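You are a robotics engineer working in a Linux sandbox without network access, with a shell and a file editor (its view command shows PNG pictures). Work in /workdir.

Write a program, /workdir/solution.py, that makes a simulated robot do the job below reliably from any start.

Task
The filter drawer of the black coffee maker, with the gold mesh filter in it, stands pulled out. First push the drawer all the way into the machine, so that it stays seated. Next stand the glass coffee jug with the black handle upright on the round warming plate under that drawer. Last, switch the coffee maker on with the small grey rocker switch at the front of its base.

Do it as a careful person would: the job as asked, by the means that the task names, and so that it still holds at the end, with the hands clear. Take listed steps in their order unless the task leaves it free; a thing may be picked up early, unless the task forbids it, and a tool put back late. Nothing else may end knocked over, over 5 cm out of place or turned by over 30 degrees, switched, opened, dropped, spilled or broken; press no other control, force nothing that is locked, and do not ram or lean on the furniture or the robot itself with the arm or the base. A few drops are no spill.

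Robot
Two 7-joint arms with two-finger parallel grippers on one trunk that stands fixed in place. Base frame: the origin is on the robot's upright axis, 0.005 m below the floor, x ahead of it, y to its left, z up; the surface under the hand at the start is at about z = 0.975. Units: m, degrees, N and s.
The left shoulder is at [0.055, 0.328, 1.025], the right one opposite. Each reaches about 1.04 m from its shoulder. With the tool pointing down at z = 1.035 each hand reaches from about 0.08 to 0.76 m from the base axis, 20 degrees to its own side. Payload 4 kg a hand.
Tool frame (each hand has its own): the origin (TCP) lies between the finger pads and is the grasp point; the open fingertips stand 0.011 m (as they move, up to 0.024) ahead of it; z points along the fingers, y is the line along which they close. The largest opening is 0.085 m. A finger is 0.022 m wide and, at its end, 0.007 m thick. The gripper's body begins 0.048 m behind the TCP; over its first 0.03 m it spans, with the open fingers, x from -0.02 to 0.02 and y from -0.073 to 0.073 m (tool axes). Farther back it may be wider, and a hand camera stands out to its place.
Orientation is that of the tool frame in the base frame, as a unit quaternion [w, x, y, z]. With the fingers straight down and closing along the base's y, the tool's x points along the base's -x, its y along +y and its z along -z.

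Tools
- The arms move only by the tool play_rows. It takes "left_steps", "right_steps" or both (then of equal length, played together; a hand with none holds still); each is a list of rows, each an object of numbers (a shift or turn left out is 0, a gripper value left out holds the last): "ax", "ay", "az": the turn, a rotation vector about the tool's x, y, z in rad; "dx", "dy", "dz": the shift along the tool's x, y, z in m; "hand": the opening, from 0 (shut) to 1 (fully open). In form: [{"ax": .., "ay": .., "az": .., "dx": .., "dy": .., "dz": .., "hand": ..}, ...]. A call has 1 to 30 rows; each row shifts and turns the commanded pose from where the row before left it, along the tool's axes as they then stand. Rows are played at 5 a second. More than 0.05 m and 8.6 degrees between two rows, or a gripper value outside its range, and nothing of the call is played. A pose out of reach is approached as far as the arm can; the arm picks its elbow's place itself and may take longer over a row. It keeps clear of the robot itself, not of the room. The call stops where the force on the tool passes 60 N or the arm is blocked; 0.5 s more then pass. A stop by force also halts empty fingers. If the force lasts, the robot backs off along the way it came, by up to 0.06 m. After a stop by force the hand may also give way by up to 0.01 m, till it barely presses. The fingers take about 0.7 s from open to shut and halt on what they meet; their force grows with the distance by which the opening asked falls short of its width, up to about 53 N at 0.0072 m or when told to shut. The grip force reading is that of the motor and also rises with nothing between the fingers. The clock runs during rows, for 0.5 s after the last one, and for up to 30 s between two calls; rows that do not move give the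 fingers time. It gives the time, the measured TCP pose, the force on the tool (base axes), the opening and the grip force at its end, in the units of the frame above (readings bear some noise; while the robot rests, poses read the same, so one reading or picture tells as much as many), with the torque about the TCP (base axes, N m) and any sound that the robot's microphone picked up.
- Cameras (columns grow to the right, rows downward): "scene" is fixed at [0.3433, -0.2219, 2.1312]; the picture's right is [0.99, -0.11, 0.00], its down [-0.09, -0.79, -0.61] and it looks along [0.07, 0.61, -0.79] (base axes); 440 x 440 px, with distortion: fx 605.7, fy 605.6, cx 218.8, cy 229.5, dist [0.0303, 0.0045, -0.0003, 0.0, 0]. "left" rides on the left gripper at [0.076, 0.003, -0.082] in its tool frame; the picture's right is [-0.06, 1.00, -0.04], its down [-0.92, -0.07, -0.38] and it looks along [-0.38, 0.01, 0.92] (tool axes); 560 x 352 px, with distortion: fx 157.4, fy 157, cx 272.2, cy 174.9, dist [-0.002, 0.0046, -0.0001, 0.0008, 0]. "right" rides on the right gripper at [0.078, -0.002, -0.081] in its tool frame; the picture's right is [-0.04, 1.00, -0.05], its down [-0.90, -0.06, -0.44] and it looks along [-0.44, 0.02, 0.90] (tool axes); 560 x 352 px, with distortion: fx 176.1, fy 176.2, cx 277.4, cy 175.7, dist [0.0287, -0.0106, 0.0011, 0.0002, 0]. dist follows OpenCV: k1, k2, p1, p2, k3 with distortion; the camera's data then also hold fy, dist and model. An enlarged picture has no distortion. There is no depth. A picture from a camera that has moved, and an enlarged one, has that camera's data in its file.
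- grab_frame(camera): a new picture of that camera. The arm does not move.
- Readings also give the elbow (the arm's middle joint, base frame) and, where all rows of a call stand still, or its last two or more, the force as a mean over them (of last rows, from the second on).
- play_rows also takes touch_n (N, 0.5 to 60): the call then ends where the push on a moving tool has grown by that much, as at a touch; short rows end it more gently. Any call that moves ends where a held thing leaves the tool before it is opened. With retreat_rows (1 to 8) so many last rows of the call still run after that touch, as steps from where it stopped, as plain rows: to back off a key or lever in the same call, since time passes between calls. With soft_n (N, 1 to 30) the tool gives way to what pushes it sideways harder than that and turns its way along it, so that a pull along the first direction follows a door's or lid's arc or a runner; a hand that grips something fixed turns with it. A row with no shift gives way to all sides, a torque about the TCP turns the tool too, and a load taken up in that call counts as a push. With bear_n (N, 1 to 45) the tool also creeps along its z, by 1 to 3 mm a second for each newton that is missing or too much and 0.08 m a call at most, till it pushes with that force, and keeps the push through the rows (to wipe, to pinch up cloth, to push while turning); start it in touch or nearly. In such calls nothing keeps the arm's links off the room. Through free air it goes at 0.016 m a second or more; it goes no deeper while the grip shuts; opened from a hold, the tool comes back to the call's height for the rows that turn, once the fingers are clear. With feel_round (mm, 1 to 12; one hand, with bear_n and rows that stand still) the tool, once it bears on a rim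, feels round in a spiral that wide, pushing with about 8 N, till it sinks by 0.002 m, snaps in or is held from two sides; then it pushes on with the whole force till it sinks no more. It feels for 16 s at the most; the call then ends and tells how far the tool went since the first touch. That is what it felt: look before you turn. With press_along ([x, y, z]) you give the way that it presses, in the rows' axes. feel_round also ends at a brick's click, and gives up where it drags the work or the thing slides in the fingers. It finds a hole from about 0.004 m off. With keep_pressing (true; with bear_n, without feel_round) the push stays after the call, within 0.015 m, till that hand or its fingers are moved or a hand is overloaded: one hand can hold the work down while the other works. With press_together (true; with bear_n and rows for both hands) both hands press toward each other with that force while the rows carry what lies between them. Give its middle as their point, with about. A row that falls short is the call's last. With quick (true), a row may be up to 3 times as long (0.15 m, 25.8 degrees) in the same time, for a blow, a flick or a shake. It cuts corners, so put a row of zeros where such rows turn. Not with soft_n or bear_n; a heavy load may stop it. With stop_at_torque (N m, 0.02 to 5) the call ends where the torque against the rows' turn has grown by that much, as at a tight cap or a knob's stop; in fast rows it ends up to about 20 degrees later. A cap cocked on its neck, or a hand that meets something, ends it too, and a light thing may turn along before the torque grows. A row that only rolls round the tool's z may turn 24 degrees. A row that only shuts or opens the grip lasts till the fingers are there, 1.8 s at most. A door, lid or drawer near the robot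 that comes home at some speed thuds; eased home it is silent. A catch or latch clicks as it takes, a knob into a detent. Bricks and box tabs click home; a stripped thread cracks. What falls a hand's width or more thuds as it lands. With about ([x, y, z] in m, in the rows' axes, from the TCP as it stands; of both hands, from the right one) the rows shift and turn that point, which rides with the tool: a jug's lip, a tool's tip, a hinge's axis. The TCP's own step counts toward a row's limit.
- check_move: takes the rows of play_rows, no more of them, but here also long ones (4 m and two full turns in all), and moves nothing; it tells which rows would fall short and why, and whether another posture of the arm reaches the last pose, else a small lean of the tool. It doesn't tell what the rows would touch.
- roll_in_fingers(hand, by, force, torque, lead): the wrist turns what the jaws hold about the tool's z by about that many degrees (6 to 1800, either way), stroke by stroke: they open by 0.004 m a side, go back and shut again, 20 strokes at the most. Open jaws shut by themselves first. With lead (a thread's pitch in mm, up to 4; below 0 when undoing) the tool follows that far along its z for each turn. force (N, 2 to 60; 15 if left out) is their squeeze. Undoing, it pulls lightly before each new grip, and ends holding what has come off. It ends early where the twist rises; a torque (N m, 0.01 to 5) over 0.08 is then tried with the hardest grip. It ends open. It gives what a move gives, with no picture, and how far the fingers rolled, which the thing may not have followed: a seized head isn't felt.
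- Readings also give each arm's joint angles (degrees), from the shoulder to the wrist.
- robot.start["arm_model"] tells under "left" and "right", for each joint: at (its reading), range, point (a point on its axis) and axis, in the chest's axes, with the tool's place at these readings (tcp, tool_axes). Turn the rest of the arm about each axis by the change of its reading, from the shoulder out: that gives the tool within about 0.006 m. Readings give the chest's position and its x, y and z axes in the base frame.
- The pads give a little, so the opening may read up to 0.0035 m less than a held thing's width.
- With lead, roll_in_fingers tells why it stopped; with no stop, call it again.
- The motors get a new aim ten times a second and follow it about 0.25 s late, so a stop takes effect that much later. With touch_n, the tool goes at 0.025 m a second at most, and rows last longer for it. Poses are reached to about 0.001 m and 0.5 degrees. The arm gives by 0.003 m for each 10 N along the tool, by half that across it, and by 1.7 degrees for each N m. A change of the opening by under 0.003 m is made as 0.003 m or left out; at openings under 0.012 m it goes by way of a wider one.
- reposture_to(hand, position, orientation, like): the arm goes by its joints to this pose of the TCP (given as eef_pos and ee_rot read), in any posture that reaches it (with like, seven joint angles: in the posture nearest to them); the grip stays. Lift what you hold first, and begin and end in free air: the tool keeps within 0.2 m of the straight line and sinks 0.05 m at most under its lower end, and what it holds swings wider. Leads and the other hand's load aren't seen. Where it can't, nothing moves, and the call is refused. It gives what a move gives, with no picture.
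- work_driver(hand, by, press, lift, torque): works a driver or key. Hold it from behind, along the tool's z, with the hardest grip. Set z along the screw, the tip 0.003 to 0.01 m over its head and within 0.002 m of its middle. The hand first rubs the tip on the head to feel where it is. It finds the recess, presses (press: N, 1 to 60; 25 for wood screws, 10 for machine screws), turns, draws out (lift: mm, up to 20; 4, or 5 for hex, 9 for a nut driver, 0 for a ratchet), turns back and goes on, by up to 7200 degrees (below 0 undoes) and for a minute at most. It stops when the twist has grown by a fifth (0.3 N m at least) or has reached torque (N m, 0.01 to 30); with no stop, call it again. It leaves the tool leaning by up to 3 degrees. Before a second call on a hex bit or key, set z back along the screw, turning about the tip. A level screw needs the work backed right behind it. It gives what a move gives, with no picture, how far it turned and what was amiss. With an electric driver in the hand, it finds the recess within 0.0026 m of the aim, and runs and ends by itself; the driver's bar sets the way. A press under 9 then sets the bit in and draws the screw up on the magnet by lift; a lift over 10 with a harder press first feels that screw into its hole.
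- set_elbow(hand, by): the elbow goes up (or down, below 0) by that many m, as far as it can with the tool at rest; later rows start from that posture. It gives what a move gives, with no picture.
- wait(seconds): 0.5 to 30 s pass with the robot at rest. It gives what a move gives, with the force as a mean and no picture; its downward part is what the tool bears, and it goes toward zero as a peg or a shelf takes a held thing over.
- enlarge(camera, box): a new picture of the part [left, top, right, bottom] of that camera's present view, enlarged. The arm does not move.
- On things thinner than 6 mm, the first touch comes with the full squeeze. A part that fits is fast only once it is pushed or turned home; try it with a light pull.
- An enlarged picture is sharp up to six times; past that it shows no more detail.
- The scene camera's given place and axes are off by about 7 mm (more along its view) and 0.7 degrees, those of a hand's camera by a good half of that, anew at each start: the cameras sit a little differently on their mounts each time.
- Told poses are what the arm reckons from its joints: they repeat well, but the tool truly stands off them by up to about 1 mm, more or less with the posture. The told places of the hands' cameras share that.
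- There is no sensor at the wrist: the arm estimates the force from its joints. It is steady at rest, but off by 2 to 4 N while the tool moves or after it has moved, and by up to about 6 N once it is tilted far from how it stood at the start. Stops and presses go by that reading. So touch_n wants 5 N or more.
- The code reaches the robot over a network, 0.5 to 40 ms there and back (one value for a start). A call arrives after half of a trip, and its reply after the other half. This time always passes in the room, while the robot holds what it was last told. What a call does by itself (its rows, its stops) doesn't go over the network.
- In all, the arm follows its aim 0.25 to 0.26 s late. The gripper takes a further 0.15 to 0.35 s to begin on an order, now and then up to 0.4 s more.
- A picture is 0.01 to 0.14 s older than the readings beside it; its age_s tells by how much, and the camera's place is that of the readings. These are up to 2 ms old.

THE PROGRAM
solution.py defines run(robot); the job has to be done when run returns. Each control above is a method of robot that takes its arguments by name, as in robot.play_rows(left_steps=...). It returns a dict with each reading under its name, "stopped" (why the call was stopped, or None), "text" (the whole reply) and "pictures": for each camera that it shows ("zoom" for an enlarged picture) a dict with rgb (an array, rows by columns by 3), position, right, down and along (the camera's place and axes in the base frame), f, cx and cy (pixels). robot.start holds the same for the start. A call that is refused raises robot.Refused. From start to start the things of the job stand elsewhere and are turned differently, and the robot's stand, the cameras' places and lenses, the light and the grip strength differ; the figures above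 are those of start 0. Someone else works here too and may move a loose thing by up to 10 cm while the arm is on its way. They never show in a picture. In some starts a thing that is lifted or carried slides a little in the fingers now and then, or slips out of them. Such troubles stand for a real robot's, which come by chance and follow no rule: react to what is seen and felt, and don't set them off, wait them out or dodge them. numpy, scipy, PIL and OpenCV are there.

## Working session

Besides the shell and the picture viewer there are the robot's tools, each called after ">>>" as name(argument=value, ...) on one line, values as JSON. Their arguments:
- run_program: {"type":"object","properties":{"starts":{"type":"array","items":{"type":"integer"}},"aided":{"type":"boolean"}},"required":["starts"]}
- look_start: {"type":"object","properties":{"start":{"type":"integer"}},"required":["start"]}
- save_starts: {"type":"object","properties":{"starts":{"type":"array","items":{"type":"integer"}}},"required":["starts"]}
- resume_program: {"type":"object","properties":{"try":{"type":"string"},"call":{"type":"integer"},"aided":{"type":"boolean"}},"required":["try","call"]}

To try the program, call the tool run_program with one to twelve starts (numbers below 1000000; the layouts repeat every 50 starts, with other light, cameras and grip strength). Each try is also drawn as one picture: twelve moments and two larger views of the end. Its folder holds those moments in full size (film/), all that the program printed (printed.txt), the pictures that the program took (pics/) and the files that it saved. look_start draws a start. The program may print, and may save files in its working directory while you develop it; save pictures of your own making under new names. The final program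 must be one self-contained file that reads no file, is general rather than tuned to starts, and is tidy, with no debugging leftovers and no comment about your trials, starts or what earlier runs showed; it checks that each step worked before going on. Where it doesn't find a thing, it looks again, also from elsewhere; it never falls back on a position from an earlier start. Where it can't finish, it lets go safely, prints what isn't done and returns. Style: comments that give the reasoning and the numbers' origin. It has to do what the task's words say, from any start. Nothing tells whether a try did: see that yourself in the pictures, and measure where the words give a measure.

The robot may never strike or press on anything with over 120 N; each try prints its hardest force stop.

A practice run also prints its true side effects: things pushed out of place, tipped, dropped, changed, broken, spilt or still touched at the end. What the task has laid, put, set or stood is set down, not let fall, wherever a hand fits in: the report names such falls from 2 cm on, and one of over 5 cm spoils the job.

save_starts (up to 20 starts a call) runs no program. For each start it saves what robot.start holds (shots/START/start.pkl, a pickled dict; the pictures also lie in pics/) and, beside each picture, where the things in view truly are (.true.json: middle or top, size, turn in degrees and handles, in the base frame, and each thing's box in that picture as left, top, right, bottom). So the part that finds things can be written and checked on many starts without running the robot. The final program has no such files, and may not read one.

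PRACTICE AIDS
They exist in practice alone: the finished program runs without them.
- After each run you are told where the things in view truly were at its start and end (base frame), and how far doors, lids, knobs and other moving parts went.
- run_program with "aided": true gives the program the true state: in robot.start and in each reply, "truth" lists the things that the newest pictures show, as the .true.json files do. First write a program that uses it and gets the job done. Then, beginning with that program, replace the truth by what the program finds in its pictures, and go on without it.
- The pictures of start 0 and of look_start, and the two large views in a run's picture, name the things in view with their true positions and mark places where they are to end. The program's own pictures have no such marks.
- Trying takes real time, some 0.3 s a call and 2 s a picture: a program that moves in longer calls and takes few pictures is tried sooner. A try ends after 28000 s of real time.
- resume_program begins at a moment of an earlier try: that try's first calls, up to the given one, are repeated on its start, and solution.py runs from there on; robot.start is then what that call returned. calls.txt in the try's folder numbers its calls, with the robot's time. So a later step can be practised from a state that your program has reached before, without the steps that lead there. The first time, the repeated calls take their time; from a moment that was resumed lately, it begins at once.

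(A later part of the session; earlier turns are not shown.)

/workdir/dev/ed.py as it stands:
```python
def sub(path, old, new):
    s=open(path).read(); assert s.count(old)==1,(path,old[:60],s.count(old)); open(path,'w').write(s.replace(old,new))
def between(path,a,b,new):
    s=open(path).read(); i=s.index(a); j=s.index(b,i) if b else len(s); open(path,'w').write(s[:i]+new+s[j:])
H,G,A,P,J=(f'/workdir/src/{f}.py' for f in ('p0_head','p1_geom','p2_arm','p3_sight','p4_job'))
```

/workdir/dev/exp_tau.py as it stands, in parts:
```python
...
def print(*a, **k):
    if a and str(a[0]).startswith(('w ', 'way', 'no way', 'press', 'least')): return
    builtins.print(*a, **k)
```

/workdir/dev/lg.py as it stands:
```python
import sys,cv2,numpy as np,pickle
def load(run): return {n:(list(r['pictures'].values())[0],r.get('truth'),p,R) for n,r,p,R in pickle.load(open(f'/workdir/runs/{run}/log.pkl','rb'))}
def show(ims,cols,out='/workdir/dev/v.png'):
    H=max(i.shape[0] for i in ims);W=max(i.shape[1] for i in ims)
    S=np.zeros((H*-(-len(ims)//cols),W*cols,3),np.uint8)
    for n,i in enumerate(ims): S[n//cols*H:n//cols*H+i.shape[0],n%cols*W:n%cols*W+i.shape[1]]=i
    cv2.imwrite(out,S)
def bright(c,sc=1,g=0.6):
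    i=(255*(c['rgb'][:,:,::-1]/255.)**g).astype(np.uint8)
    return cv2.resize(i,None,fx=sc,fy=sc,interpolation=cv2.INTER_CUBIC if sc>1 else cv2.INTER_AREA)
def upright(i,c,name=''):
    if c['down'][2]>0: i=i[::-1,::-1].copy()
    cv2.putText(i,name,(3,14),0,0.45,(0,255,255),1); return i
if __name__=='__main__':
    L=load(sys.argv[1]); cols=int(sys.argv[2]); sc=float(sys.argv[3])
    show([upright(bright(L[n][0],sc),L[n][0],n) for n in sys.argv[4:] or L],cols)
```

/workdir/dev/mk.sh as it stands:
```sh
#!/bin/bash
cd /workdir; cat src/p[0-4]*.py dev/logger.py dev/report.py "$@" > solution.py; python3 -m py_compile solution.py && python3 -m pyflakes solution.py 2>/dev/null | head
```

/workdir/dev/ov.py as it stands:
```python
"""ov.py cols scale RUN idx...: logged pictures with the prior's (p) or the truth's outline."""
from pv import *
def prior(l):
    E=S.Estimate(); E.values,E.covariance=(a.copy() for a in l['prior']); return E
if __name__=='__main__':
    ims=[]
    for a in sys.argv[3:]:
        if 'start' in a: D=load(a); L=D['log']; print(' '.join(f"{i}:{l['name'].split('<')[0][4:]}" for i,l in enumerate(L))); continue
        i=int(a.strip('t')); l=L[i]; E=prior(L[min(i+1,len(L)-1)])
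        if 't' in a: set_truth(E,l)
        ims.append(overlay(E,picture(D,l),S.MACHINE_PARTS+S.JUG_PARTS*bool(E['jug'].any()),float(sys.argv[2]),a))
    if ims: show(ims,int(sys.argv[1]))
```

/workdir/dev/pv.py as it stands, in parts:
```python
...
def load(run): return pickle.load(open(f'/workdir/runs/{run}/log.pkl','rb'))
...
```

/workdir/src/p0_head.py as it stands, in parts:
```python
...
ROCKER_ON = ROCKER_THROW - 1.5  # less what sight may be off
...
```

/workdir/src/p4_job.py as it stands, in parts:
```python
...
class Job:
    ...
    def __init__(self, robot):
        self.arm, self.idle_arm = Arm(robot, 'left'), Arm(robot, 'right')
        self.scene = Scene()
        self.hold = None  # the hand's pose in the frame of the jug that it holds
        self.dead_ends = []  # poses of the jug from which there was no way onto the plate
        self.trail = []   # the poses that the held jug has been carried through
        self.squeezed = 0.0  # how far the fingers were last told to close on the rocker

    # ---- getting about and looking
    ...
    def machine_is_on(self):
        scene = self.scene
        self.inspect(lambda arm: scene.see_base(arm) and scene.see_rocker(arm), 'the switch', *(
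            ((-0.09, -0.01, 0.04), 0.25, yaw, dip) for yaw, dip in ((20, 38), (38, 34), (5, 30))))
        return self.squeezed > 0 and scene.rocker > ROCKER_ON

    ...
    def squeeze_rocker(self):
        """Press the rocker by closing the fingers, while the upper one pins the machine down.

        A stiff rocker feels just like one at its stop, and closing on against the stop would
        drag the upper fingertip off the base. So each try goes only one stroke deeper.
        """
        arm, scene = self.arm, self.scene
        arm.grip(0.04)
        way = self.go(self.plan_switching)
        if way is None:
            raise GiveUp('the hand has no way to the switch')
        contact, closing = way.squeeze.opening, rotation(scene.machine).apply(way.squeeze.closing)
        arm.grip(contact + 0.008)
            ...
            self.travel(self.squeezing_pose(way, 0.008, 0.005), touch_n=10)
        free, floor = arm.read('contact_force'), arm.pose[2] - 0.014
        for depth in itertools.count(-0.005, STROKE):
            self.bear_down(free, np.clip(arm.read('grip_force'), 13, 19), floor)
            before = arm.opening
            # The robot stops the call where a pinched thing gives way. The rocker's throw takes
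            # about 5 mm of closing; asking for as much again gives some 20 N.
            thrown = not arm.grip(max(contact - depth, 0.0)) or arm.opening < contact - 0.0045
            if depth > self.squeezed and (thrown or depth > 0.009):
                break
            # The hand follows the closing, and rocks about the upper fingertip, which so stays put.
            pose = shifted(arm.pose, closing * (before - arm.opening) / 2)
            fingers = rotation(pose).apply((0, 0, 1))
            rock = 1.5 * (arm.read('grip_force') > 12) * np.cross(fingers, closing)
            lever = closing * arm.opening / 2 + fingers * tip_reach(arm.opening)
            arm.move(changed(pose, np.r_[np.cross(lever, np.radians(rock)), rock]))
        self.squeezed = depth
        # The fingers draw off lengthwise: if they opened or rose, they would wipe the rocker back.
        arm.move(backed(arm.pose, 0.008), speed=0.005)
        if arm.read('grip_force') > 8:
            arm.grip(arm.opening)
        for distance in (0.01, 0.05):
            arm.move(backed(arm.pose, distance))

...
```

```bash
cd /workdir/dev; OMP_NUM_THREADS=1 timeout 100 python -c "
from pv import *
D=load('037_start15')
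T=D['log'][-1]['T']
for n in ('coffee maker switch','filter drawer','coffee carafe','warming plate'): print(T[n])
"; cat tj.py; OMP_NUM_THREADS=1 timeout 100 python tj.py 037_start15 75 122
```

```text
{'name': 'coffee maker switch', 'centre': [0.572, 0.484, 0.991], 'handles': [[0.567, 0.484, 0.992]], 'moves': 'turns', 'axis': [-0.02, 1.0, 0.0], 'pivot': [0.574, 0.484, 0.991], 'now': 9.2, 'shut_open': [-12.0, 12.0]}
{'name': 'filter drawer', 'centre': [0.642, 0.485, 1.224], 'handles': [[0.559, 0.484, 1.246]], 'moves': 'slides', 'axis': [-1.0, -0.02, 0.0], 'now': 0.0, 'shut_open': [0.0, 0.132]}
{'name': 'coffee carafe', 'centre': [0.641, 0.487, 1.086], 'size': [0.133, 0.18, 0.148], 'yaw': -89.0, 'tilt': 0, 'foot_top_z': [1.012, 1.16], 'handles': [[0.562, 0.485, 1.094]]}
{'name': 'warming plate', 'top': [0.668, 0.486, 1.012], 'size': [0.135, 0.135], 'yaw': -89.0}
from pv import *
D=load(sys.argv[1]); m,k,*_=true_state(D['log'][3]['T']); R=S.rotation(m).inv(); last=None
for i,t in list(enumerate(D['tr']))[int(sys.argv[2]):int(sys.argv[3]) if len(sys.argv)>3 else None]:
    c=t['T'].get('coffee carafe'); loc=lambda p:(S.place(S.inverse(m),p)/k*1000).round().astype(int)
    H=S.compose(S.inverse(m),t['pose'])
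    print(i,len(t['rows']),*loc(t['pose'][:3]),'a',*H[3:].round().astype(int),'g%.0f w%.1f'%(t.get('gf',0),t['w']*1e3),'F',*R.apply(-t['F']).round().astype(int),*(('j',*loc(c['centre'])[:2],round((c['foot_top_z'][0]-m[2])*1e3),round(float(S.wrap(c['yaw']-90-m[3]))),c['tilt']) if c else ''),t['heard'] or '')
75 4 -261 -31 199 a -166 0 -177 g0 w49.9 F -2 -1 2 j -199 -17 1 -166 0 
76 3 -261 -32 199 a -166 0 -177 g0 w49.9 F -2 -1 2 j -199 -17 1 -166 0 
77 7 -418 -155 229 a 153 -1 180 g0 w49.9 F -2 -2 0 j -199 -17 1 -166 0 
78 10 -325 -46 163 a 14 0 129 g0 w49.9 F -1 0 1 j -199 -17 1 -166 0 
79 3 -275 -36 125 a 14 0 129 g1 w49.9 F 0 -2 0 j -199 -17 1 -166 0 
80 3 -275 -36 125 a 14 0 129 g99 w14.4 F 0 -2 0 j -199 -17 1 -166 0 
81 1 -275 -35 137 a 14 0 129 g98 w14.4 F 0 -1 4 j -199 -18 12 -167 1 
82 1 -275 -35 137 a 14 0 130 g98 w14.4 F 0 -1 3 j -200 -17 12 -166 0 
83 3 -275 -15 180 a 14 0 130 g98 w14.4 F -1 -1 5 j -204 3 40 -166 6 
84 1 -273 -16 180 a 14 0 125 g98 w14.4 F -1 -1 4 j -200 1 47 -166 3 
85 12 -224 -9 179 a 10 0 125 g98 w14.4 F 1 0 1 j -155 3 35 -171 8 
86 8 -271 -34 139 a 15 0 123 g98 w14.4 F 0 -2 -3 j -202 -16 -1 -166 6 
87 4 -272 -34 136 a 15 0 122 g98 w14.4 F 0 -1 -7 j -201 -16 -1 -165 5 
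88 1 -271 -35 135 a 15 0 122 g98 w14.4 F 0 -2 -7 j -201 -16 -1 -165 4 
89 1 -271 -35 134 a 15 0 122 g97 w14.4 F 0 -1 -7 j -200 -16 0 -165 4 
90 1 -271 -35 133 a 15 0 122 g98 w14.4 F 0 -1 -7 j -200 -16 0 -165 3 
91 1 -271 -35 132 a 15 0 122 g98 w14.4 F 0 -1 -7 j -199 -15 0 -165 3 
92 1 -271 -34 132 a 15 0 122 g98 w14.4 F 0 -2 -7 j -199 -15 0 -165 3 
93 1 -272 -34 131 a 15 0 122 g98 w14.4 F 1 -2 -7 j -199 -15 0 -165 2 
94 1 -272 -35 130 a 15 0 122 g98 w14.4 F 0 -1 -7 j -199 -15 0 -165 2 
95 1 -272 -34 129 a 15 0 122 g98 w14.4 F 0 -1 -7 j -199 -15 0 -165 2 
96 1 -272 -35 128 a 15 0 122 g98 w14.4 F 0 -1 -7 j -199 -15 0 -165 1 
97 1 -272 -34 126 a 15 0 122 g97 w14.4 F 0 -1 -5 j -198 -15 0 -165 1 
98 1 -273 -35 125 a 15 0 122 g97 w14.4 F 1 -1 -6 j -198 -15 0 -165 0 
99 1 -272 -35 126 a 15 0 122 g98 w14.4 F 1 -1 -6 j -198 -15 0 -165 0 
100 1 -272 -35 124 a 15 0 123 g98 w14.4 F 0 0 -7 j -197 -15 1 -165 0 
101 1 -272 -35 124 a 15 0 123 g98 w14.4 F 0 0 -9 j -197 -15 1 -165 0 
102 1 -271 -34 124 a 15 0 123 g98 w14.4 F 0 -1 -12 j -197 -14 1 -165 0 
103 3 -271 -34 124 a 15 0 123 g0 w50.4 F -1 0 0 j -197 -14 1 -165 0 
104 4 -320 -47 150 a 14 0 125 g0 w50.4 F -2 0 1 j -197 -14 1 -165 0 
105 3 -319 -47 149 a 14 0 125 g0 w50.4 F -2 0 1 j -197 -14 1 -165 0 
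106 1 -318 -46 163 a 15 0 129 g0 w50.4 F -2 -1 0 j -197 -14 1 -165 0 
107 3 -272 -34 125 a 15 0 129 g0 w50.4 F -1 -1 -1 j -197 -14 1 -165 0 
108 3 -272 -34 125 a 15 0 129 g97 w14.4 F 0 -1 -1 j -196 -14 1 -165 0 
109 1 -272 -33 136 a 15 0 130 g98 w14.4 F -1 -2 3 j -197 -13 10 -165 0 
110 1 -270 -32 137 a 14 0 129 g98 w14.4 F -1 -1 3 j -195 -13 12 -166 0 
111 3 -271 -15 181 a 14 0 130 g98 w14.4 F 0 -2 3 j -196 4 53 -166 1 
112 1 -268 -16 181 a 13 0 129 g98 w14.4 F 0 -2 3 j -193 2 55 -167 0 
113 11 -98 7 182 a -2 0 129 g98 w14.7 F -1 0 -2 j -29 5 43 178 0 
114 1 -89 7 182 a -2 0 129 g98 w14.7 F 0 -1 -2 j -20 5 43 179 0 
115 4 -89 6 181 a -2 0 128 g98 w14.7 F -1 -1 0 j -20 4 43 178 0 
116 3 -89 7 181 a -1 0 129 g0 w50.4 F -1 -1 0 j -20 6 43 179 0 
117 4 -136 8 219 a -1 0 129 g0 w50.4 F -2 -2 0 j -20 6 43 179 0 
118 3 -166 -14 175 a 4 0 145 g0 w50.9 F -1 0 -1 j -20 6 43 179 0 
119 3 -166 -15 174 a 4 0 145 g0 w85.1 F -1 -1 -1 j -20 6 43 179 0 
120 3 -166 -15 174 a 4 0 145 g0 w39.7 F -1 -1 -1 j -20 6 43 179 0 
121 16 -151 -37 96 a -119 35 -143 g0 w39.7 F -1 -2 0 j -20 6 43 179 0 
```

```bash
cd /workdir/dev; cat replay.py tune4.py; grep -ho "R[0-9!]* -\?[0-9]*/-\?[0-9]*" ../runs/03[67]*/printed.txt | awk '{print $2}' | sort -t/ -k2 -n | tr '\n' ' '
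```

```text
"""Replay all logged looks with the present code: replay.py [kinds] [run prefixes]"""
from ov import *
import os
from scipy.ndimage import uniform_filter1d
def set_smooth(n):
    def edges(self, picture, marks, steps):
        across = marks.points[:, None] + (marks.normals * steps[:, None])[:, None] * self.OFFSETS[:, None]
        rise = uniform_filter1d(np.nan_to_num(np.gradient(picture.sample(marks.level, across), axis=1)),n,axis=0)
        return np.where(marks.shades[:, None] * rise > 0, 0.0, rise ** 2)
    S.Estimate.edges=edges
def errors(sc,T):
    m,k,d,j,r=true_state(T); c=T['coffee carafe']
    e=S.place(S.inverse(m),sc.point(-0.09,0,0.04))-k*np.array((-0.09,0,0.04)); cen=S.place(sc.jug,sc.scale*np.array((0.0235,0,0.0745)))
    return [1e3*np.linalg.norm(e),sc.machine[3]-m[3],1e3*(sc.drawer-d),1e3*np.linalg.norm((cen-c['centre'])[:2]),float(S.wrap(sc.jug[3]-j[3])),sc.rocker-r,1e3*(S.place(sc.jug,k*S.ring(0.053,0,24))[:,2].min()-c['foot_top_z'][0]),np.hypot(*sc.jug[4:])-c['tilt']]
def items(prefixes,kinds):
    out=[]
    for p in sorted(glob.glob('/workdir/runs/*/log.pkl')):
        r=p.split('/')[-2]
        if not r.startswith(tuple(prefixes)): continue
        L=load(r)['log']; i=0
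        while i<len(L):
            nm=L[i]['name'].split('<'); n={'see_machine':3,'find_jug':2,'find_machine':2}.get(nm[0],1)
            kind={'see_machine':'M','find_jug':'F','see_base':'B','see_rocker':'R','find_machine':'S'}.get(nm[0]) or ('H' if 'see_held_jug' in nm else 'J' if 'jug' in nm[0] else '?')
            if kind in kinds and 'filter drawer' in L[i]['T']: out.append((kind,r,i))
            i+=n
    return out
CACHE={}
def one(a):
    kind,r,i=a
    if r not in CACHE: CACHE.clear(); CACHE[r]=load(r)
    D=CACHE[r]; L=D['log']; l=L[i]; sc=S.Scene(); sc.estimate=prior(l); sc.jug_known=bool(sc.estimate['jug'].any()); arm=replay_arm(D,*L[i:i+5]); SHARES[:]=[[0]]; sc.last=sc.estimate
    if kind=='J': ok=sc.see_jug(arm,sc.jug_guess(sc.jug,(0.006, 0.006, 0.002, 6, 0, 0)))
    elif kind=='H': ok=sc.see_held_jug(arm,S.compose(S.inverse(sc.jug),arm.pose))
    elif kind=='B': ok=sc.see_base(arm,0.004 if 'push' in l['name'] else 0.002 if 'squeeze' in l['name'] else 0.008)
    else: ok=getattr(sc,{'M':'see_machine','F':'find_jug','R':'see_rocker','S':'find_machine'}[kind])(arm)
    if not ok: sc.estimate=sc.last
    one.sc=sc
    return [ok,min(SHARES[-1]),*errors(sc,l['T'])]
COLS={'M':[2,3,4],'S':[2,3,4],'B':[2,3],'F':[5,6],'J':[5,6,8],'H':[5,6,8,9],'R':[7]}
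if __name__=='__main__':
    if os.environ.get('SM'): set_smooth(int(os.environ['SM']))
    I=items(sys.argv[2:],sys.argv[1]); R=np.array(pmap(one,I),float)
    for k in sys.argv[1]:
        sel=[j for j,x in enumerate(I) if x[0]==k]; X=R[sel]; g=X[X[:,0]>0]
        if not sel: continue
        print(k,len(X),'ok',len(g),'share',np.percentile(g[:,1],(0,10,50)),'err50/90/100',*(np.percentile(np.abs(g[:,c]),(50,90,100)).round(1) for c in COLS[k]))
        print('   ',*(f"{I[j][1][:3]}/{I[j][1][9:]}#{I[j][2]}{'' if R[j,0] else '!'}:{R[j,1]:.2f},"+','.join(f'{R[j,c]:.0f}' for c in COLS[k]) for j in sel if not R[j,0] or np.abs(R[j,COLS[k]]).max()>5))
from tune_rock import *
from scipy.ndimage import uniform_filter1d
from multiprocessing import Pool
I=[x for x in I if x[0]=='F']
ALL=S.MACHINE_PARTS+S.JUG_PARTS
R0=list(S.BODIES['rocker'])
def set_smooth(n):
    def edges(self, picture, marks, steps):
        across = marks.points[:, None] + (marks.normals * steps[:, None])[:, None] * self.OFFSETS[:, None]
        rise = np.nan_to_num(np.gradient(picture.sample(marks.level, across), axis=1))
        rise = uniform_filter1d(rise,n,axis=0)
        return np.where(marks.shades[:, None] * rise > 0, 0.0, rise ** 2)
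    S.Estimate.edges=edges
def var(a):
    (n,sh,fx,noise),i=a; set_smooth(n); k,r,_,E,P,ang=I[i]
    S.BODIES['rocker']=[S.block(((-0.0054, -0.0117, -0.0112), (0.0042, 0.0117, 0.0105)), 0.0026, sh[:2])]
    if fx: S.BODIES['rocker'].append(S.block(((fx[0], -fx[1], fx[2]), (fx[0]+0.0002, fx[1], fx[3])), shades=sh[2:]))
    if noise:
        P=copy.copy(P); P.level=P.level+cv2.GaussianBlur(np.random.default_rng(i).normal(0,noise,P.level.shape).astype(np.float32),(0,0),1.0)
    Fs=[E.assuming({'rocker':(g,6)}).fit(P,ALL) for g in(-12,0,12)]
    F=max(Fs,key=lambda f:f.share(['rocker'])); F=E.assuming({'rocker':(F['rocker'],6)}).fit(P,ALL)
    W=E.assuming({'rocker':(-12*np.sign(ang),1)}).fit(P,ALL)
    return F['rocker']-ang,F.share(['rocker']),F.share(['rocker'])-W.share(['rocker'])
if __name__=='__main__':
  old=(-0.0044,0.0109,-0.0098,0.01); new=(-0.0056,0.0109,-0.0098,0.0108)
  with Pool(2) as pool:
    for v in [(1,(0,0,0,0),new),(1,(0,1,0,1),new),(3,(0,0,0,1),new),(3,(0,1,0,0),new),(5,(0,1,0,0),new),(5,(0,0,0,0),new)]:
      for noise in(0,0.15):
        R=np.array(pool.map(var,[((*v,noise),i) for i in range(len(I))])); s=''
        for on in(0,1):
            e=R[[(x[5]>-8)==on for x in I]]; s+=f' | F{on} {e[:,0].mean():.1f}±{e[:,0].std():.1f} [{e[:,0].min():.0f},{e[:,0].max():.0f}] s{e[:,1].min():.2f} m{e[:,2].mean():.2f},{e[:,2].min():.2f}'
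        print(v[:2],v[2] and v[2][0],noise,s,flush=True)
-11/-12 -11/-12 -11/-12 -11/-12 -11/-12 -11/-12 -11/-12 -12/-12 -12/-12 -12/-12 -12/-12 -12/-12 -9/-12 -5/-5 -1/-0 2/2 5/5 6/5 12/9 11/11 12/12 12/12 12/12 12/12 12/12 13/12 13/12 13/12 13/12 14/12 14/12 
```

```bash
cd /workdir/dev; cp -r ../src src_bak_1120; python3 - <<'E'
from ed import *
sub(J,"        self.squeezed = 0.0  # how far the fingers were last told to close on the rocker\n","        self.squeezed = []  # for each try, how far the fingers were told to close on the rocker\n")
sub(J,"return self.squeezed > 0 and scene.rocker > ROCKER_ON","return bool(self.squeezed) and scene.rocker > ROCKER_ON")
sub(J,"if depth > self.squeezed and (thrown or depth > 0.009):","if depth > (0 if thrown else 0.009) and depth not in self.squeezed:")
sub(J,"self.squeezed = depth","self.squeezed.append(depth)")
sub(J,"So each try goes only one stroke deeper.","So a try ends early, but never at the same\n        stroke as one before it.")
E
./mk.sh
```

```text
(no output)
```

>>> run_program(starts=[22,23,24,25,26,28,29,30], aided=true)

```text
start 22: the program ran to its end; ended at 276 s after 207 calls; force stops 0; side effects: none; picture: runs/038_start22/film.png
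truly, at the start (base frame, m): filter drawer middle [0.666, 0.363, 1.127], slid to 0.1162 (shut 0.0, open 0.121); coffee carafe middle [0.486, 0.345, 0.962], turned 127.0 degrees; warming plate top [0.805, 0.355, 0.932], turned -93.0 degrees; coffee maker switch middle [0.718, 0.36, 0.913], turned to -12.0 degrees (shut -12.0, open 12.0); glass turntable plate middle [0.583, -0.133, 0.961], turned -93.0 degrees; glass turntable plate middle [0.583, -0.129, 0.951], turned -93.0 degrees; dishwasher latch middle [0.391, -0.332, 0.784], slid to 0.0 (shut 0.0, open 0.053); plastic bowl lid middle [0.738, -0.413, 1.022], turned 119.0 degrees; stemless wine glass middle [0.748, -0.296, 0.951], turned -93.0 degrees; baking sheet middle [0.588, -0.04, 0.933], turned -92.0 degrees; round storage lid middle [0.684, -0.573, 0.978], turned -94.0 degrees; dishwasher stop button middle [0.371, -0.255, 0.714], slid to -0.0 (shut 0.0, open 0.003); dish rack middle [0.716, -0.514, 0.96], turned -94.0 degrees; baking sheet middle [0.589, -0.036, 0.921], turned -93.0 degrees; dishwasher hot wash button middle [0.373, -0.222, 0.714], slid to -0.0 (shut 0.0, open 0.003); drying mat middle [0.611, -0.059, 0.896], turned -93.0 degrees
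truly, at the end (base frame, m): filter drawer middle [0.785, 0.358, 1.127], slid to 0.0 (shut 0.0, open 0.121); coffee carafe middle [0.786, 0.349, 1.0], turned -71.0 degrees; warming plate top [0.808, 0.356, 0.932], turned -94.0 degrees; coffee maker switch middle [0.721, 0.363, 0.914], turned to 12.0 degrees (shut -12.0, open 12.0); floral pot lid middle [0.581, 0.09, 0.996], turned -93.0 degrees; glass turntable plate middle [0.583, -0.133, 0.961], turned -93.0 degrees; glass turntable plate middle [0.583, -0.129, 0.951], turned -93.0 degrees; dishwasher latch middle [0.391, -0.332, 0.784], slid to 0.0 (shut 0.0, open 0.053); water tank middle [0.801, 0.244, 1.025], turned -94.0 degrees; plastic bowl lid middle [0.738, -0.413, 1.022], turned 119.0 degrees; coffee maker middle [0.837, 0.319, 1.058], turned -94.0 degrees; stemless wine glass middle [0.748, -0.296, 0.951], turned -93.0 degrees; baking sheet middle [0.588, -0.04, 0.933], turned -92.0 degrees; round storage lid middle [0.684, -0.573, 0.978], turned -94.0 degrees; dishwasher stop button middle [0.371, -0.255, 0.714], slid to -0.0 (shut 0.0, open 0.003); dish rack middle [0.716, -0.514, 0.96], turned -94.0 degrees
truly, parts that move: filter drawer slides from 0 (shut) to 121 (open) mm: 116.2 at the start, -0 to 116.2 on the way, 0 at the end; coffee maker switch turns from -12 (shut) to 12 (open) degrees: -12 at the start, -12 to 12 on the way, 12 at the end; dishwasher latch slides from 0 (shut) to 53 (open) mm: 0 at the start, 0 to 0 on the way, 0 at the end; dishwasher stop button slides from 0 (shut) to 3 (open) mm: -0 at the start, -0 to -0 on the way, -0 at the end; dishwasher hot wash button slides from 0 (shut) to 3 (open) mm: -0 at the start, -0 to -0 on the way, -0 at the end; towel drawer slides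 from 0 (shut) to 368 (open) mm: 0 at the start, 0 to 0 on the way, 0 at the end
swing M87 127/126; M87 127/126; M78 -1/0; - 
 turn 169 13mm p90 c4.2; swing J!95 15,-1; Trying again: the jug has been moved
J!90 7,-1; - 
 turn 170 13mm p90 c3.8; 
 place 203 13mm p39 c3.3; swing R86 -11/-12; 
 sq c0.1 w26 16 149 -90; R81 2/1; 
 sq c0.2 w26 24 149 -90; R83 12/12; M91 -1/0;

start 23: the program ran to its end; ended at 228 s after 181 calls; force stops 0; side effects: none; picture: runs/038_start23/film.png
truly, at the start (base frame, m): filter drawer middle [0.67, 0.375, 1.107], slid to 0.1145 (shut 0.0, open 0.119); coffee carafe middle [0.521, 0.399, 0.945], turned -106.0 degrees; warming plate top [0.807, 0.37, 0.916], turned -92.0 degrees; coffee maker switch middle [0.721, 0.373, 0.896], turned to -12.0 degrees (shut -12.0, open 12.0); dishwasher latch middle [0.415, -0.316, 0.77], slid to 0.0 (shut 0.0, open 0.052); glass turntable plate middle [0.6, -0.114, 0.944], turned -92.0 degrees; glass turntable plate middle [0.6, -0.111, 0.933], turned -92.0 degrees; plastic bowl lid middle [0.758, -0.388, 1.004], turned 98.0 degrees; round storage lid middle [0.708, -0.547, 0.96], turned -92.0 degrees; stemless wine glass middle [0.76, -0.278, 0.934], turned -92.0 degrees; dish rack middle [0.739, -0.487, 0.944], turned -92.0 degrees; dishwasher stop button middle [0.393, -0.24, 0.7], slid to -0.0 (shut 0.0, open 0.003); baking sheet middle [0.603, -0.023, 0.916], turned -91.0 degrees; dishwasher hot wash button middle [0.394, -0.208, 0.7], slid to -0.0 (shut 0.0, open 0.003)
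truly, at the end (base frame, m): filter drawer middle [0.791, 0.372, 1.107], slid to 0.0 (shut 0.0, open 0.119); coffee carafe middle [0.791, 0.374, 0.983], turned -95.0 degrees; warming plate top [0.814, 0.371, 0.916], turned -95.0 degrees; coffee maker switch middle [0.729, 0.377, 0.897], turned to 12.0 degrees (shut -12.0, open 12.0); floral pot lid middle [0.593, 0.106, 0.978], turned -92.0 degrees; dishwasher latch middle [0.415, -0.316, 0.77], slid to 0.0 (shut 0.0, open 0.052); glass turntable plate middle [0.6, -0.114, 0.944], turned -92.0 degrees; water tank middle [0.807, 0.26, 1.006], turned -95.0 degrees; glass turntable plate middle [0.6, -0.111, 0.933], turned -92.0 degrees; plastic bowl lid middle [0.758, -0.388, 1.004], turned 98.0 degrees; coffee maker middle [0.842, 0.334, 1.04], turned -95.0 degrees; round storage lid middle [0.708, -0.547, 0.96], turned -92.0 degrees; baking sheet middle [0.603, -0.023, 0.916], turned -91.0 degrees; baking sheet middle [0.603, -0.019, 0.904], turned -92.0 degrees; stemless wine glass middle [0.76, -0.278, 0.934], turned -92.0 degrees; dish rack middle [0.739, -0.487, 0.944], turned -92.0 degrees
truly, parts that move: filter drawer slides from 0 (shut) to 119 (open) mm: 114.5 at the start, -0 to 114.5 on the way, 0 at the end; coffee maker switch turns from -12 (shut) to 12 (open) degrees: -12 at the start, -12 to 12 on the way, 12 at the end; dishwasher latch slides from 0 (shut) to 52 (open) mm: 0 at the start, 0 to 0 on the way, 0 at the end; dishwasher stop button slides from 0 (shut) to 3 (open) mm: -0 at the start, -0 to -0 on the way, -0 at the end; dishwasher hot wash button slides from 0 (shut) to 3 (open) mm: -0 at the start, -0 to -0 on the way, -0 at the end; towel drawer slides from 0 (shut) to 363 (open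) mm: 0 at the start, 0 to 0 on the way, 0 at the end
M85 126/127; M89 126/127; M86 -1/0; - 
 turn 13 6mm p90 c8.0; swing 
 place 180 13mm p45 c5.7; R86 -11/-12; 
 sq c0.3 w41 24 131 130; swing swing R89 12/12; M91 -1/0;

start 24: the program ran to its end; ended at 211 s after 169 calls; force stops 0; side effects: none; picture: runs/038_start24/film.png
truly, at the start (base frame, m): filter drawer middle [0.549, 0.442, 1.09], slid to 0.1083 (shut 0.0, open 0.117); coffee carafe middle [0.434, 0.394, 0.93], turned -11.0 degrees; warming plate top [0.68, 0.441, 0.902], turned -90.0 degrees; coffee maker switch middle [0.595, 0.441, 0.882], turned to -12.0 degrees (shut -12.0, open 12.0); mesh coffee filter middle [0.568, 0.441, 1.103], turned -90.0 degrees; glass turntable plate middle [0.49, -0.043, 0.929], turned -90.0 degrees; glass turntable plate middle [0.49, -0.039, 0.919], turned -90.0 degrees; floral pot lid middle [0.477, 0.172, 0.96], turned -91.0 degrees; baking sheet middle [0.491, 0.047, 0.902], turned -89.0 degrees; baking sheet middle [0.491, 0.051, 0.89], turned -90.0 degrees; baking sheet middle [0.49, 0.056, 0.879], turned -93.0 degrees; drying mat middle [0.513, 0.031, 0.866], turned -90.0 degrees; water tank middle [0.681, 0.332, 0.991], turned -90.0 degrees
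truly, at the end (base frame, m): filter drawer middle [0.659, 0.442, 1.09], slid to 0.0 (shut 0.0, open 0.117); coffee carafe middle [0.66, 0.435, 0.967], turned -67.0 degrees; coffee maker switch middle [0.597, 0.443, 0.883], turned to 12.0 degrees (shut -12.0, open 12.0); floral pot lid middle [0.477, 0.172, 0.96], turned -91.0 degrees; glass turntable plate middle [0.49, -0.043, 0.929], turned -90.0 degrees; glass turntable plate middle [0.49, -0.039, 0.919], turned -90.0 degrees; mesh coffee filter middle [0.679, 0.441, 1.103], turned -91.0 degrees; baking sheet middle [0.491, 0.047, 0.902], turned -89.0 degrees; baking sheet middle [0.491, 0.051, 0.89], turned -90.0 degrees; baking sheet middle [0.49, 0.056, 0.879], turned -93.0 degrees; water tank middle [0.681, 0.332, 0.991], turned -91.0 degrees; drying mat middle [0.513, 0.031, 0.866], turned -90.0 degrees; coffee maker middle [0.711, 0.407, 1.023], turned -91.0 degrees; little wooden sign middle [0.721, 0.196, 0.945], turned -90.0 degrees
truly, parts that move: filter drawer slides from 0 (shut) to 117 (open) mm: 108.3 at the start, -0 to 108.3 on the way, 0 at the end; coffee maker switch turns from -12 (shut) to 12 (open) degrees: -12 at the start, -12 to 12 on the way, 12 at the end; cup cupboard left door turns from 0 (shut) to 86 (open) degrees: 0 at the start, 0 to 0 on the way, 0 at the end; towel drawer slides from 0 (shut) to 356 (open) mm: 0 at the start, 0 to 0 on the way, 0 at the end
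swing M85 122/122; M87 122/122; M88 -1/0; - 
 turn -50 12mm p90 c2.9; swing 
 place 203 12mm p45 c3.5; R80 -11/-12; 
 sq c0.5 w25 32 149 -90; R83 12/12; M86 -1/0;

start 25: the program ran to its end; ended at 189 s after 160 calls; force stops 0; side effects: none; picture: runs/038_start25/film.png
truly, at the start (base frame, m): filter drawer middle [0.587, 0.423, 1.221], slid to 0.1156 (shut 0.0, open 0.131); coffee carafe middle [0.488, 0.422, 1.042], turned -98.0 degrees; coffee maker switch middle [0.633, 0.423, 0.989], turned to -12.0 degrees (shut -12.0, open 12.0); floral pot lid middle [0.504, 0.121, 1.074], turned -90.0 degrees; mesh coffee filter middle [0.609, 0.423, 1.237], turned -90.0 degrees; glass turntable plate middle [0.521, -0.119, 1.04], turned -90.0 degrees; dishwasher latch middle [0.326, -0.348, 0.85], slid to 0.0 (shut 0.0, open 0.058); glass turntable plate middle [0.521, -0.115, 1.028], turned -90.0 degrees; plastic bowl lid middle [0.709, -0.406, 1.108], turned 90.0 degrees; stemless wine glass middle [0.704, -0.283, 1.03], turned -90.0 degrees; water tank middle [0.73, 0.301, 1.11], turned -90.0 degrees; baking sheet middle [0.52, -0.018, 1.009], turned -88.0 degrees; dish rack middle [0.689, -0.523, 1.046], turned -90.0 degrees; drying mat middle [0.546, -0.037, 0.971], turned -90.0 degrees; baking sheet middle [0.52, -0.014, 0.997], turned -90.0 degrees; baking sheet middle [0.52, -0.01, 0.985], turned -92.0 degrees
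truly, at the end (base frame, m): filter drawer middle [0.706, 0.426, 1.221], slid to 0.0 (shut 0.0, open 0.131); coffee carafe middle [0.709, 0.426, 1.084], turned -91.0 degrees; coffee maker switch middle [0.637, 0.428, 0.99], turned to 12.0 degrees (shut -12.0, open 12.0); glass turntable plate middle [0.521, -0.119, 1.04], turned -90.0 degrees; dishwasher latch middle [0.326, -0.348, 0.85], slid to 0.0 (shut 0.0, open 0.058); glass turntable plate middle [0.521, -0.115, 1.028], turned -90.0 degrees; floral pot lid middle [0.504, 0.121, 1.074], turned -90.0 degrees; plastic bowl lid middle [0.709, -0.406, 1.108], turned 90.0 degrees; stemless wine glass middle [0.704, -0.283, 1.03], turned -90.0 degrees; baking sheet middle [0.52, -0.018, 1.009], turned -88.0 degrees; dish rack middle [0.689, -0.523, 1.046], turned -90.0 degrees; drying mat middle [0.546, -0.037, 0.971], turned -90.0 degrees; water tank middle [0.731, 0.304, 1.11], turned -91.0 degrees; baking sheet middle [0.52, -0.014, 0.997], turned -90.0 degrees; baking sheet middle [0.52, -0.01, 0.985], turned -92.0 degrees; round storage lid middle [0.655, -0.594, 1.06], turned -90.0 degrees
truly, parts that move: filter drawer slides from 0 (shut) to 131 (open) mm: 115.6 at the start, -0 to 115.6 on the way, 0 at the end; coffee maker switch turns from -12 (shut) to 12 (open) degrees: -12 at the start, -12 to 12 on the way, 12 at the end; dishwasher latch slides from 0 (shut) to 58 (open) mm: 0 at the start, 0 to 0 on the way, 0 at the end; towel drawer slides from 0 (shut) to 399 (open) mm: 0 at the start, 0 to 0 on the way, 0 at the end
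M77 117/117; M86 116/117; B!59; B72; M88 -0/-0; - 
 turn 22 14mm p90 c1.6; 
 place 180 14mm p39 c1.3; R86 -12/-12; 
 sq c0.5 w43 16 131 -50; R86 12/12; M93 0/0;

start 26: the program ran to its end; ended at 247 s after 198 calls; force stops 0; side effects: none; picture: runs/038_start26/film.png
truly, at the start (base frame, m): filter drawer middle [0.676, 0.411, 1.073], slid to 0.0997 (shut 0.0, open 0.115); coffee carafe middle [0.544, 0.415, 0.916], turned -5.0 degrees; warming plate top [0.797, 0.4, 0.888], turned -95.0 degrees; coffee maker switch middle [0.715, 0.407, 0.869], turned to -12.0 degrees (shut -12.0, open 12.0); floral pot lid middle [0.577, 0.155, 0.948], turned -95.0 degrees; glass turntable plate middle [0.572, -0.057, 0.915], turned -95.0 degrees; glass turntable plate middle [0.573, -0.054, 0.905], turned -95.0 degrees; baking sheet middle [0.58, 0.031, 0.888], turned -94.0 degrees; baking sheet middle [0.581, 0.035, 0.877], turned -95.0 degrees; baking sheet middle [0.581, 0.038, 0.866], turned -97.0 degrees; drying mat middle [0.601, 0.012, 0.853], turned -95.0 degrees
truly, at the end (base frame, m): filter drawer middle [0.783, 0.405, 1.073], slid to 0.0 (shut 0.0, open 0.115); coffee carafe middle [0.786, 0.398, 0.953], turned -74.0 degrees; warming plate top [0.805, 0.402, 0.888], turned -98.0 degrees; coffee maker switch middle [0.723, 0.413, 0.87], turned to 11.9 degrees (shut -12.0, open 12.0); floral pot lid middle [0.577, 0.155, 0.948], turned -95.0 degrees; glass turntable plate middle [0.572, -0.057, 0.915], turned -95.0 degrees; water tank middle [0.792, 0.296, 0.975], turned -98.0 degrees; glass turntable plate middle [0.573, -0.054, 0.905], turned -95.0 degrees; baking sheet middle [0.58, 0.031, 0.888], turned -94.0 degrees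; baking sheet middle [0.581, 0.035, 0.877], turned -95.0 degrees; baking sheet middle [0.581, 0.038, 0.866], turned -97.0 degrees; coffee maker middle [0.83, 0.365, 1.008], turned -98.0 degrees; drying mat middle [0.601, 0.012, 0.853], turned -95.0 degrees; little wooden sign middle [0.818, 0.156, 0.943], turned -95.0 degrees
truly, parts that move: filter drawer slides from 0 (shut) to 115 (open) mm: 99.7 at the start, -0 to 99.7 on the way, 0 at the end; coffee maker switch turns from -12 (shut) to 12 (open) degrees: -12 at the start, -12 to 12 on the way, 11.9 at the end; towel drawer slides from 0 (shut) to 350 (open) mm: -0 at the start, -0 to -0 on the way, -0 at the end
M90 5,-2,-1,-0.1,k-1 114/114; M90 115/114; M89 -1/0; - 
 turn -62 12mm p90 c3.0; swing 
 place 203 12mm p45 c3.9; swing R87 -11/-12; 
 sq c0.1 w24 16 149 -90; R84 10/9; 
 sq c0.1 w24 16 149 -90; R83 12/12; M92 -1/0;

start 28: the program ran to its end; ended at 238 s after 185 calls; force stops 0; side effects: none; picture: runs/038_start28/film.png
truly, at the start (base frame, m): filter drawer middle [0.627, 0.403, 1.107], slid to 0.1141 (shut 0.0, open 0.119); coffee carafe middle [0.559, 0.347, 0.945], turned 72.0 degrees; warming plate top [0.764, 0.401, 0.916], turned -91.0 degrees; coffee maker switch middle [0.678, 0.402, 0.897], turned to -12.0 degrees (shut -12.0, open 12.0); floral pot lid middle [0.554, 0.132, 0.976], turned -91.0 degrees; glass turntable plate middle [0.565, -0.086, 0.944], turned -91.0 degrees; glass turntable plate middle [0.565, -0.083, 0.934], turned -91.0 degrees; baking sheet middle [0.566, 0.005, 0.917], turned -90.0 degrees; baking sheet middle [0.566, 0.009, 0.906], turned -91.0 degrees; baking sheet middle [0.566, 0.013, 0.894], turned -93.0 degrees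; mesh coffee filter middle [0.647, 0.403, 1.121], turned -91.0 degrees; drying mat middle [0.589, -0.013, 0.881], turned -91.0 degrees
truly, at the end (base frame, m): filter drawer middle [0.743, 0.404, 1.107], slid to 0.0012 (shut 0.0, open 0.119); coffee carafe middle [0.747, 0.398, 0.983], turned -69.0 degrees; warming plate top [0.767, 0.403, 0.916], turned -92.0 degrees; coffee maker switch middle [0.681, 0.406, 0.898], turned to 12.0 degrees (shut -12.0, open 12.0); floral pot lid middle [0.554, 0.132, 0.976], turned -91.0 degrees; glass turntable plate middle [0.565, -0.086, 0.944], turned -91.0 degrees; glass turntable plate middle [0.565, -0.083, 0.934], turned -91.0 degrees; water tank middle [0.764, 0.293, 1.007], turned -92.0 degrees; baking sheet middle [0.566, 0.005, 0.917], turned -90.0 degrees; baking sheet middle [0.566, 0.009, 0.906], turned -91.0 degrees; baking sheet middle [0.566, 0.013, 0.894], turned -93.0 degrees; coffee maker middle [0.796, 0.367, 1.04], turned -92.0 degrees; drying mat middle [0.589, -0.013, 0.881], turned -91.0 degrees; little wooden sign middle [0.803, 0.151, 0.963], turned -91.0 degrees
truly, parts that move: filter drawer slides from 0 (shut) to 119 (open) mm: 114.1 at the start, -0 to 114.1 on the way, 1.2 at the end; coffee maker switch turns from -12 (shut) to 12 (open) degrees: -12 at the start, -12 to 12 on the way, 12 at the end; towel drawer slides from 0 (shut) to 361 (open) mm: 0 at the start, 0 to 0 on the way, 0 at the end
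M85 127/126; M82 127/126; B75; M79 -0/1; FJ!70 640,18; - 
 turn 226 6mm p90 c11.0; swing 
 place 203 13mm p45 c4.9; swing J!100 53,1; Trying again: the jug has been moved
J!100 53,1; 
 place 203 13mm p39 c2.2; J87 5,1; R83 -11/-12; 
 sq c0.1 w25 16 149 -90; R82 12/12; M86 1/1;

start 29: the program ran to its end; ended at 220 s after 180 calls; force stops 0; side effects: none; picture: runs/038_start29/film.png
truly, at the start (base frame, m): filter drawer middle [0.532, 0.477, 1.125], slid to 0.1037 (shut 0.0, open 0.121); coffee carafe middle [0.457, 0.469, 0.96], turned 60.0 degrees; warming plate top [0.659, 0.489, 0.931], turned -85.0 degrees; coffee maker switch middle [0.572, 0.481, 0.911], turned to -12.0 degrees (shut -12.0, open 12.0); plastic bowl lid middle [0.708, -0.28, 1.021], turned 121.0 degrees; dishwasher latch middle [0.354, -0.252, 0.783], slid to 0.0 (shut 0.0, open 0.053); round storage lid middle [0.679, -0.447, 0.976], turned -85.0 degrees; dish rack middle [0.702, -0.383, 0.959], turned -85.0 degrees; glass turntable plate middle [0.513, -0.026, 0.96], turned -85.0 degrees; glass turntable plate middle [0.513, -0.022, 0.95], turned -85.0 degrees; mesh coffee filter middle [0.553, 0.479, 1.139], turned -85.0 degrees; floral pot lid middle [0.478, 0.193, 0.992], turned -85.0 degrees; wooden drain board middle [0.706, -0.381, 0.897], turned -85.0 degrees; stemless wine glass middle [0.706, -0.182, 0.949], turned -83.0 degrees; tub lid middle [0.765, -0.422, 0.984], turned -85.0 degrees; dishwasher program dial middle [0.342, -0.457, 0.716], turned to 0.0 degrees (shut 0.0, open 180.0)
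truly, at the end (base frame, m): filter drawer middle [0.636, 0.488, 1.125], slid to 0.0 (shut 0.0, open 0.121); coffee carafe middle [0.637, 0.49, 0.999], turned -84.0 degrees; warming plate top [0.659, 0.49, 0.931], turned -85.0 degrees; coffee maker switch middle [0.572, 0.483, 0.912], turned to 12.0 degrees (shut -12.0, open 12.0); floral pot lid middle [0.478, 0.193, 0.992], turned -85.0 degrees; mesh coffee filter middle [0.656, 0.489, 1.139], turned -85.0 degrees; plastic bowl lid middle [0.708, -0.28, 1.021], turned 121.0 degrees; dishwasher latch middle [0.354, -0.252, 0.783], slid to 0.0 (shut 0.0, open 0.053); round storage lid middle [0.679, -0.447, 0.976], turned -85.0 degrees; dish rack middle [0.702, -0.383, 0.959], turned -85.0 degrees; water tank middle [0.67, 0.378, 1.023], turned -85.0 degrees; glass turntable plate middle [0.513, -0.026, 0.96], turned -85.0 degrees; glass turntable plate middle [0.513, -0.022, 0.95], turned -85.0 degrees; wooden drain board middle [0.706, -0.381, 0.897], turned -85.0 degrees; stemless wine glass middle [0.706, -0.182, 0.949], turned -83.0 degrees; coffee maker middle [0.693, 0.457, 1.057], turned -85.0 degrees
truly, parts that move: filter drawer slides from 0 (shut) to 121 (open) mm: 103.7 at the start, -0 to 103.7 on the way, 0 at the end; coffee maker switch turns from -12 (shut) to 12 (open) degrees: -12 at the start, -12 to 12 on the way, 12 at the end; dishwasher latch slides from 0 (shut) to 53 (open) mm: 0 at the start, 0 to 0 on the way, 0 at the end; dishwasher program dial turns from 0 (shut) to 180 (open) degrees: 0 at the start, 0 to 0 on the way, 0 at the end; cup cupboard left door turns from 0 (shut) to 86 (open) degrees: 0 at the start, 0 to 0 on the way, 0 at the end; towel drawer slides from 0 (shut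) to 368 (open) mm: -0 at the start, -0 to -0 on the way, -0 at the end
swing M88 113/113; M82 114/113; M90 -1/0; - 
 turn -130 6mm p90 c8.3; 
 place 180 13mm p45 c4.5; swing 
 place 180 13mm p45 c2.3; R82 -12/-12; 
 sq c0.6 w44 8 137 -50; R84 12/12; M91 -0/0;

start 30: the program ran to its end; ended at 249 s after 185 calls; force stops 0; side effects: none; picture: runs/038_start30/film.png
truly, at the start (base frame, m): filter drawer middle [0.659, 0.375, 1.116], slid to 0.1184 (shut 0.0, open 0.121); coffee carafe middle [0.467, 0.4, 0.952], turned -178.0 degrees; warming plate top [0.8, 0.36, 0.923], turned -96.0 degrees; coffee maker switch middle [0.714, 0.369, 0.903], turned to -12.0 degrees (shut -12.0, open 12.0); glass turntable plate middle [0.56, -0.117, 0.949], turned -96.0 degrees; glass turntable plate middle [0.561, -0.113, 0.939], turned -96.0 degrees; dishwasher latch middle [0.361, -0.307, 0.775], slid to 0.0 (shut 0.0, open 0.053); plastic bowl lid middle [0.706, -0.4, 1.012], turned 92.0 degrees; round storage lid middle [0.641, -0.56, 0.968], turned -96.0 degrees; dish rack middle [0.677, -0.501, 0.952], turned -96.0 degrees; stemless wine glass middle [0.715, -0.276, 0.941], turned -96.0 degrees; mesh coffee filter middle [0.68, 0.372, 1.13], turned -96.0 degrees; wooden drain board middle [0.682, -0.499, 0.889], turned -96.0 degrees; baking sheet middle [0.57, -0.023, 0.921], turned -95.0 degrees; baking sheet middle [0.569, -0.022, 0.909], turned -95.0 degrees; drying mat middle [0.591, -0.043, 0.886], turned -96.0 degrees
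truly, at the end (base frame, m): filter drawer middle [0.778, 0.363, 1.116], slid to 0.0 (shut 0.0, open 0.121); coffee carafe middle [0.781, 0.364, 0.99], turned -96.0 degrees; warming plate top [0.802, 0.361, 0.923], turned -96.0 degrees; coffee maker switch middle [0.715, 0.37, 0.904], turned to 12.0 degrees (shut -12.0, open 12.0); floral pot lid middle [0.568, 0.106, 0.984], turned -96.0 degrees; glass turntable plate middle [0.56, -0.117, 0.949], turned -96.0 degrees; glass turntable plate middle [0.561, -0.113, 0.939], turned -96.0 degrees; dishwasher latch middle [0.361, -0.307, 0.775], slid to 0.0 (shut 0.0, open 0.053); plastic bowl lid middle [0.706, -0.4, 1.012], turned 92.0 degrees; water tank middle [0.792, 0.249, 1.014], turned -96.0 degrees; round storage lid middle [0.641, -0.56, 0.968], turned -96.0 degrees; dish rack middle [0.677, -0.501, 0.952], turned -96.0 degrees; stemless wine glass middle [0.715, -0.276, 0.941], turned -96.0 degrees; coffee maker middle [0.829, 0.323, 1.048], turned -96.0 degrees; wooden drain board middle [0.682, -0.499, 0.889], turned -96.0 degrees; baking sheet middle [0.57, -0.023, 0.921], turned -95.0 degrees
truly, parts that move: filter drawer slides from 0 (shut) to 121 (open) mm: 118.4 at the start, -0 to 118.4 on the way, 0 at the end; coffee maker switch turns from -12 (shut) to 12 (open) degrees: -12 at the start, -12 to 12 on the way, 12 at the end; dishwasher latch slides from 0 (shut) to 53 (open) mm: 0 at the start, 0 to 0 on the way, 0 at the end; dishwasher stop button slides from 0 (shut) to 3 (open) mm: -0 at the start, -0 to -0 on the way, -0 at the end; towel drawer slides from 0 (shut) to 367 (open) mm: -0 at the start, -0 to -0 on the way, -0 at the end
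swing M88 129/130; M89 130/130; M81 -1/0; - - 
 turn 62 13mm p70 c3.7; swing J!100 74,0; Trying again: the jug has been moved
J!100 83,0; - 
 turn 84 6mm p90 c6.9; H75; 
 place 180 13mm p30 c5.2; swing R!66 0/-12; R85 -11/-12; 
 sq c0.3 w41 24 131 130; R86 13/12; M92 -1/0;
```

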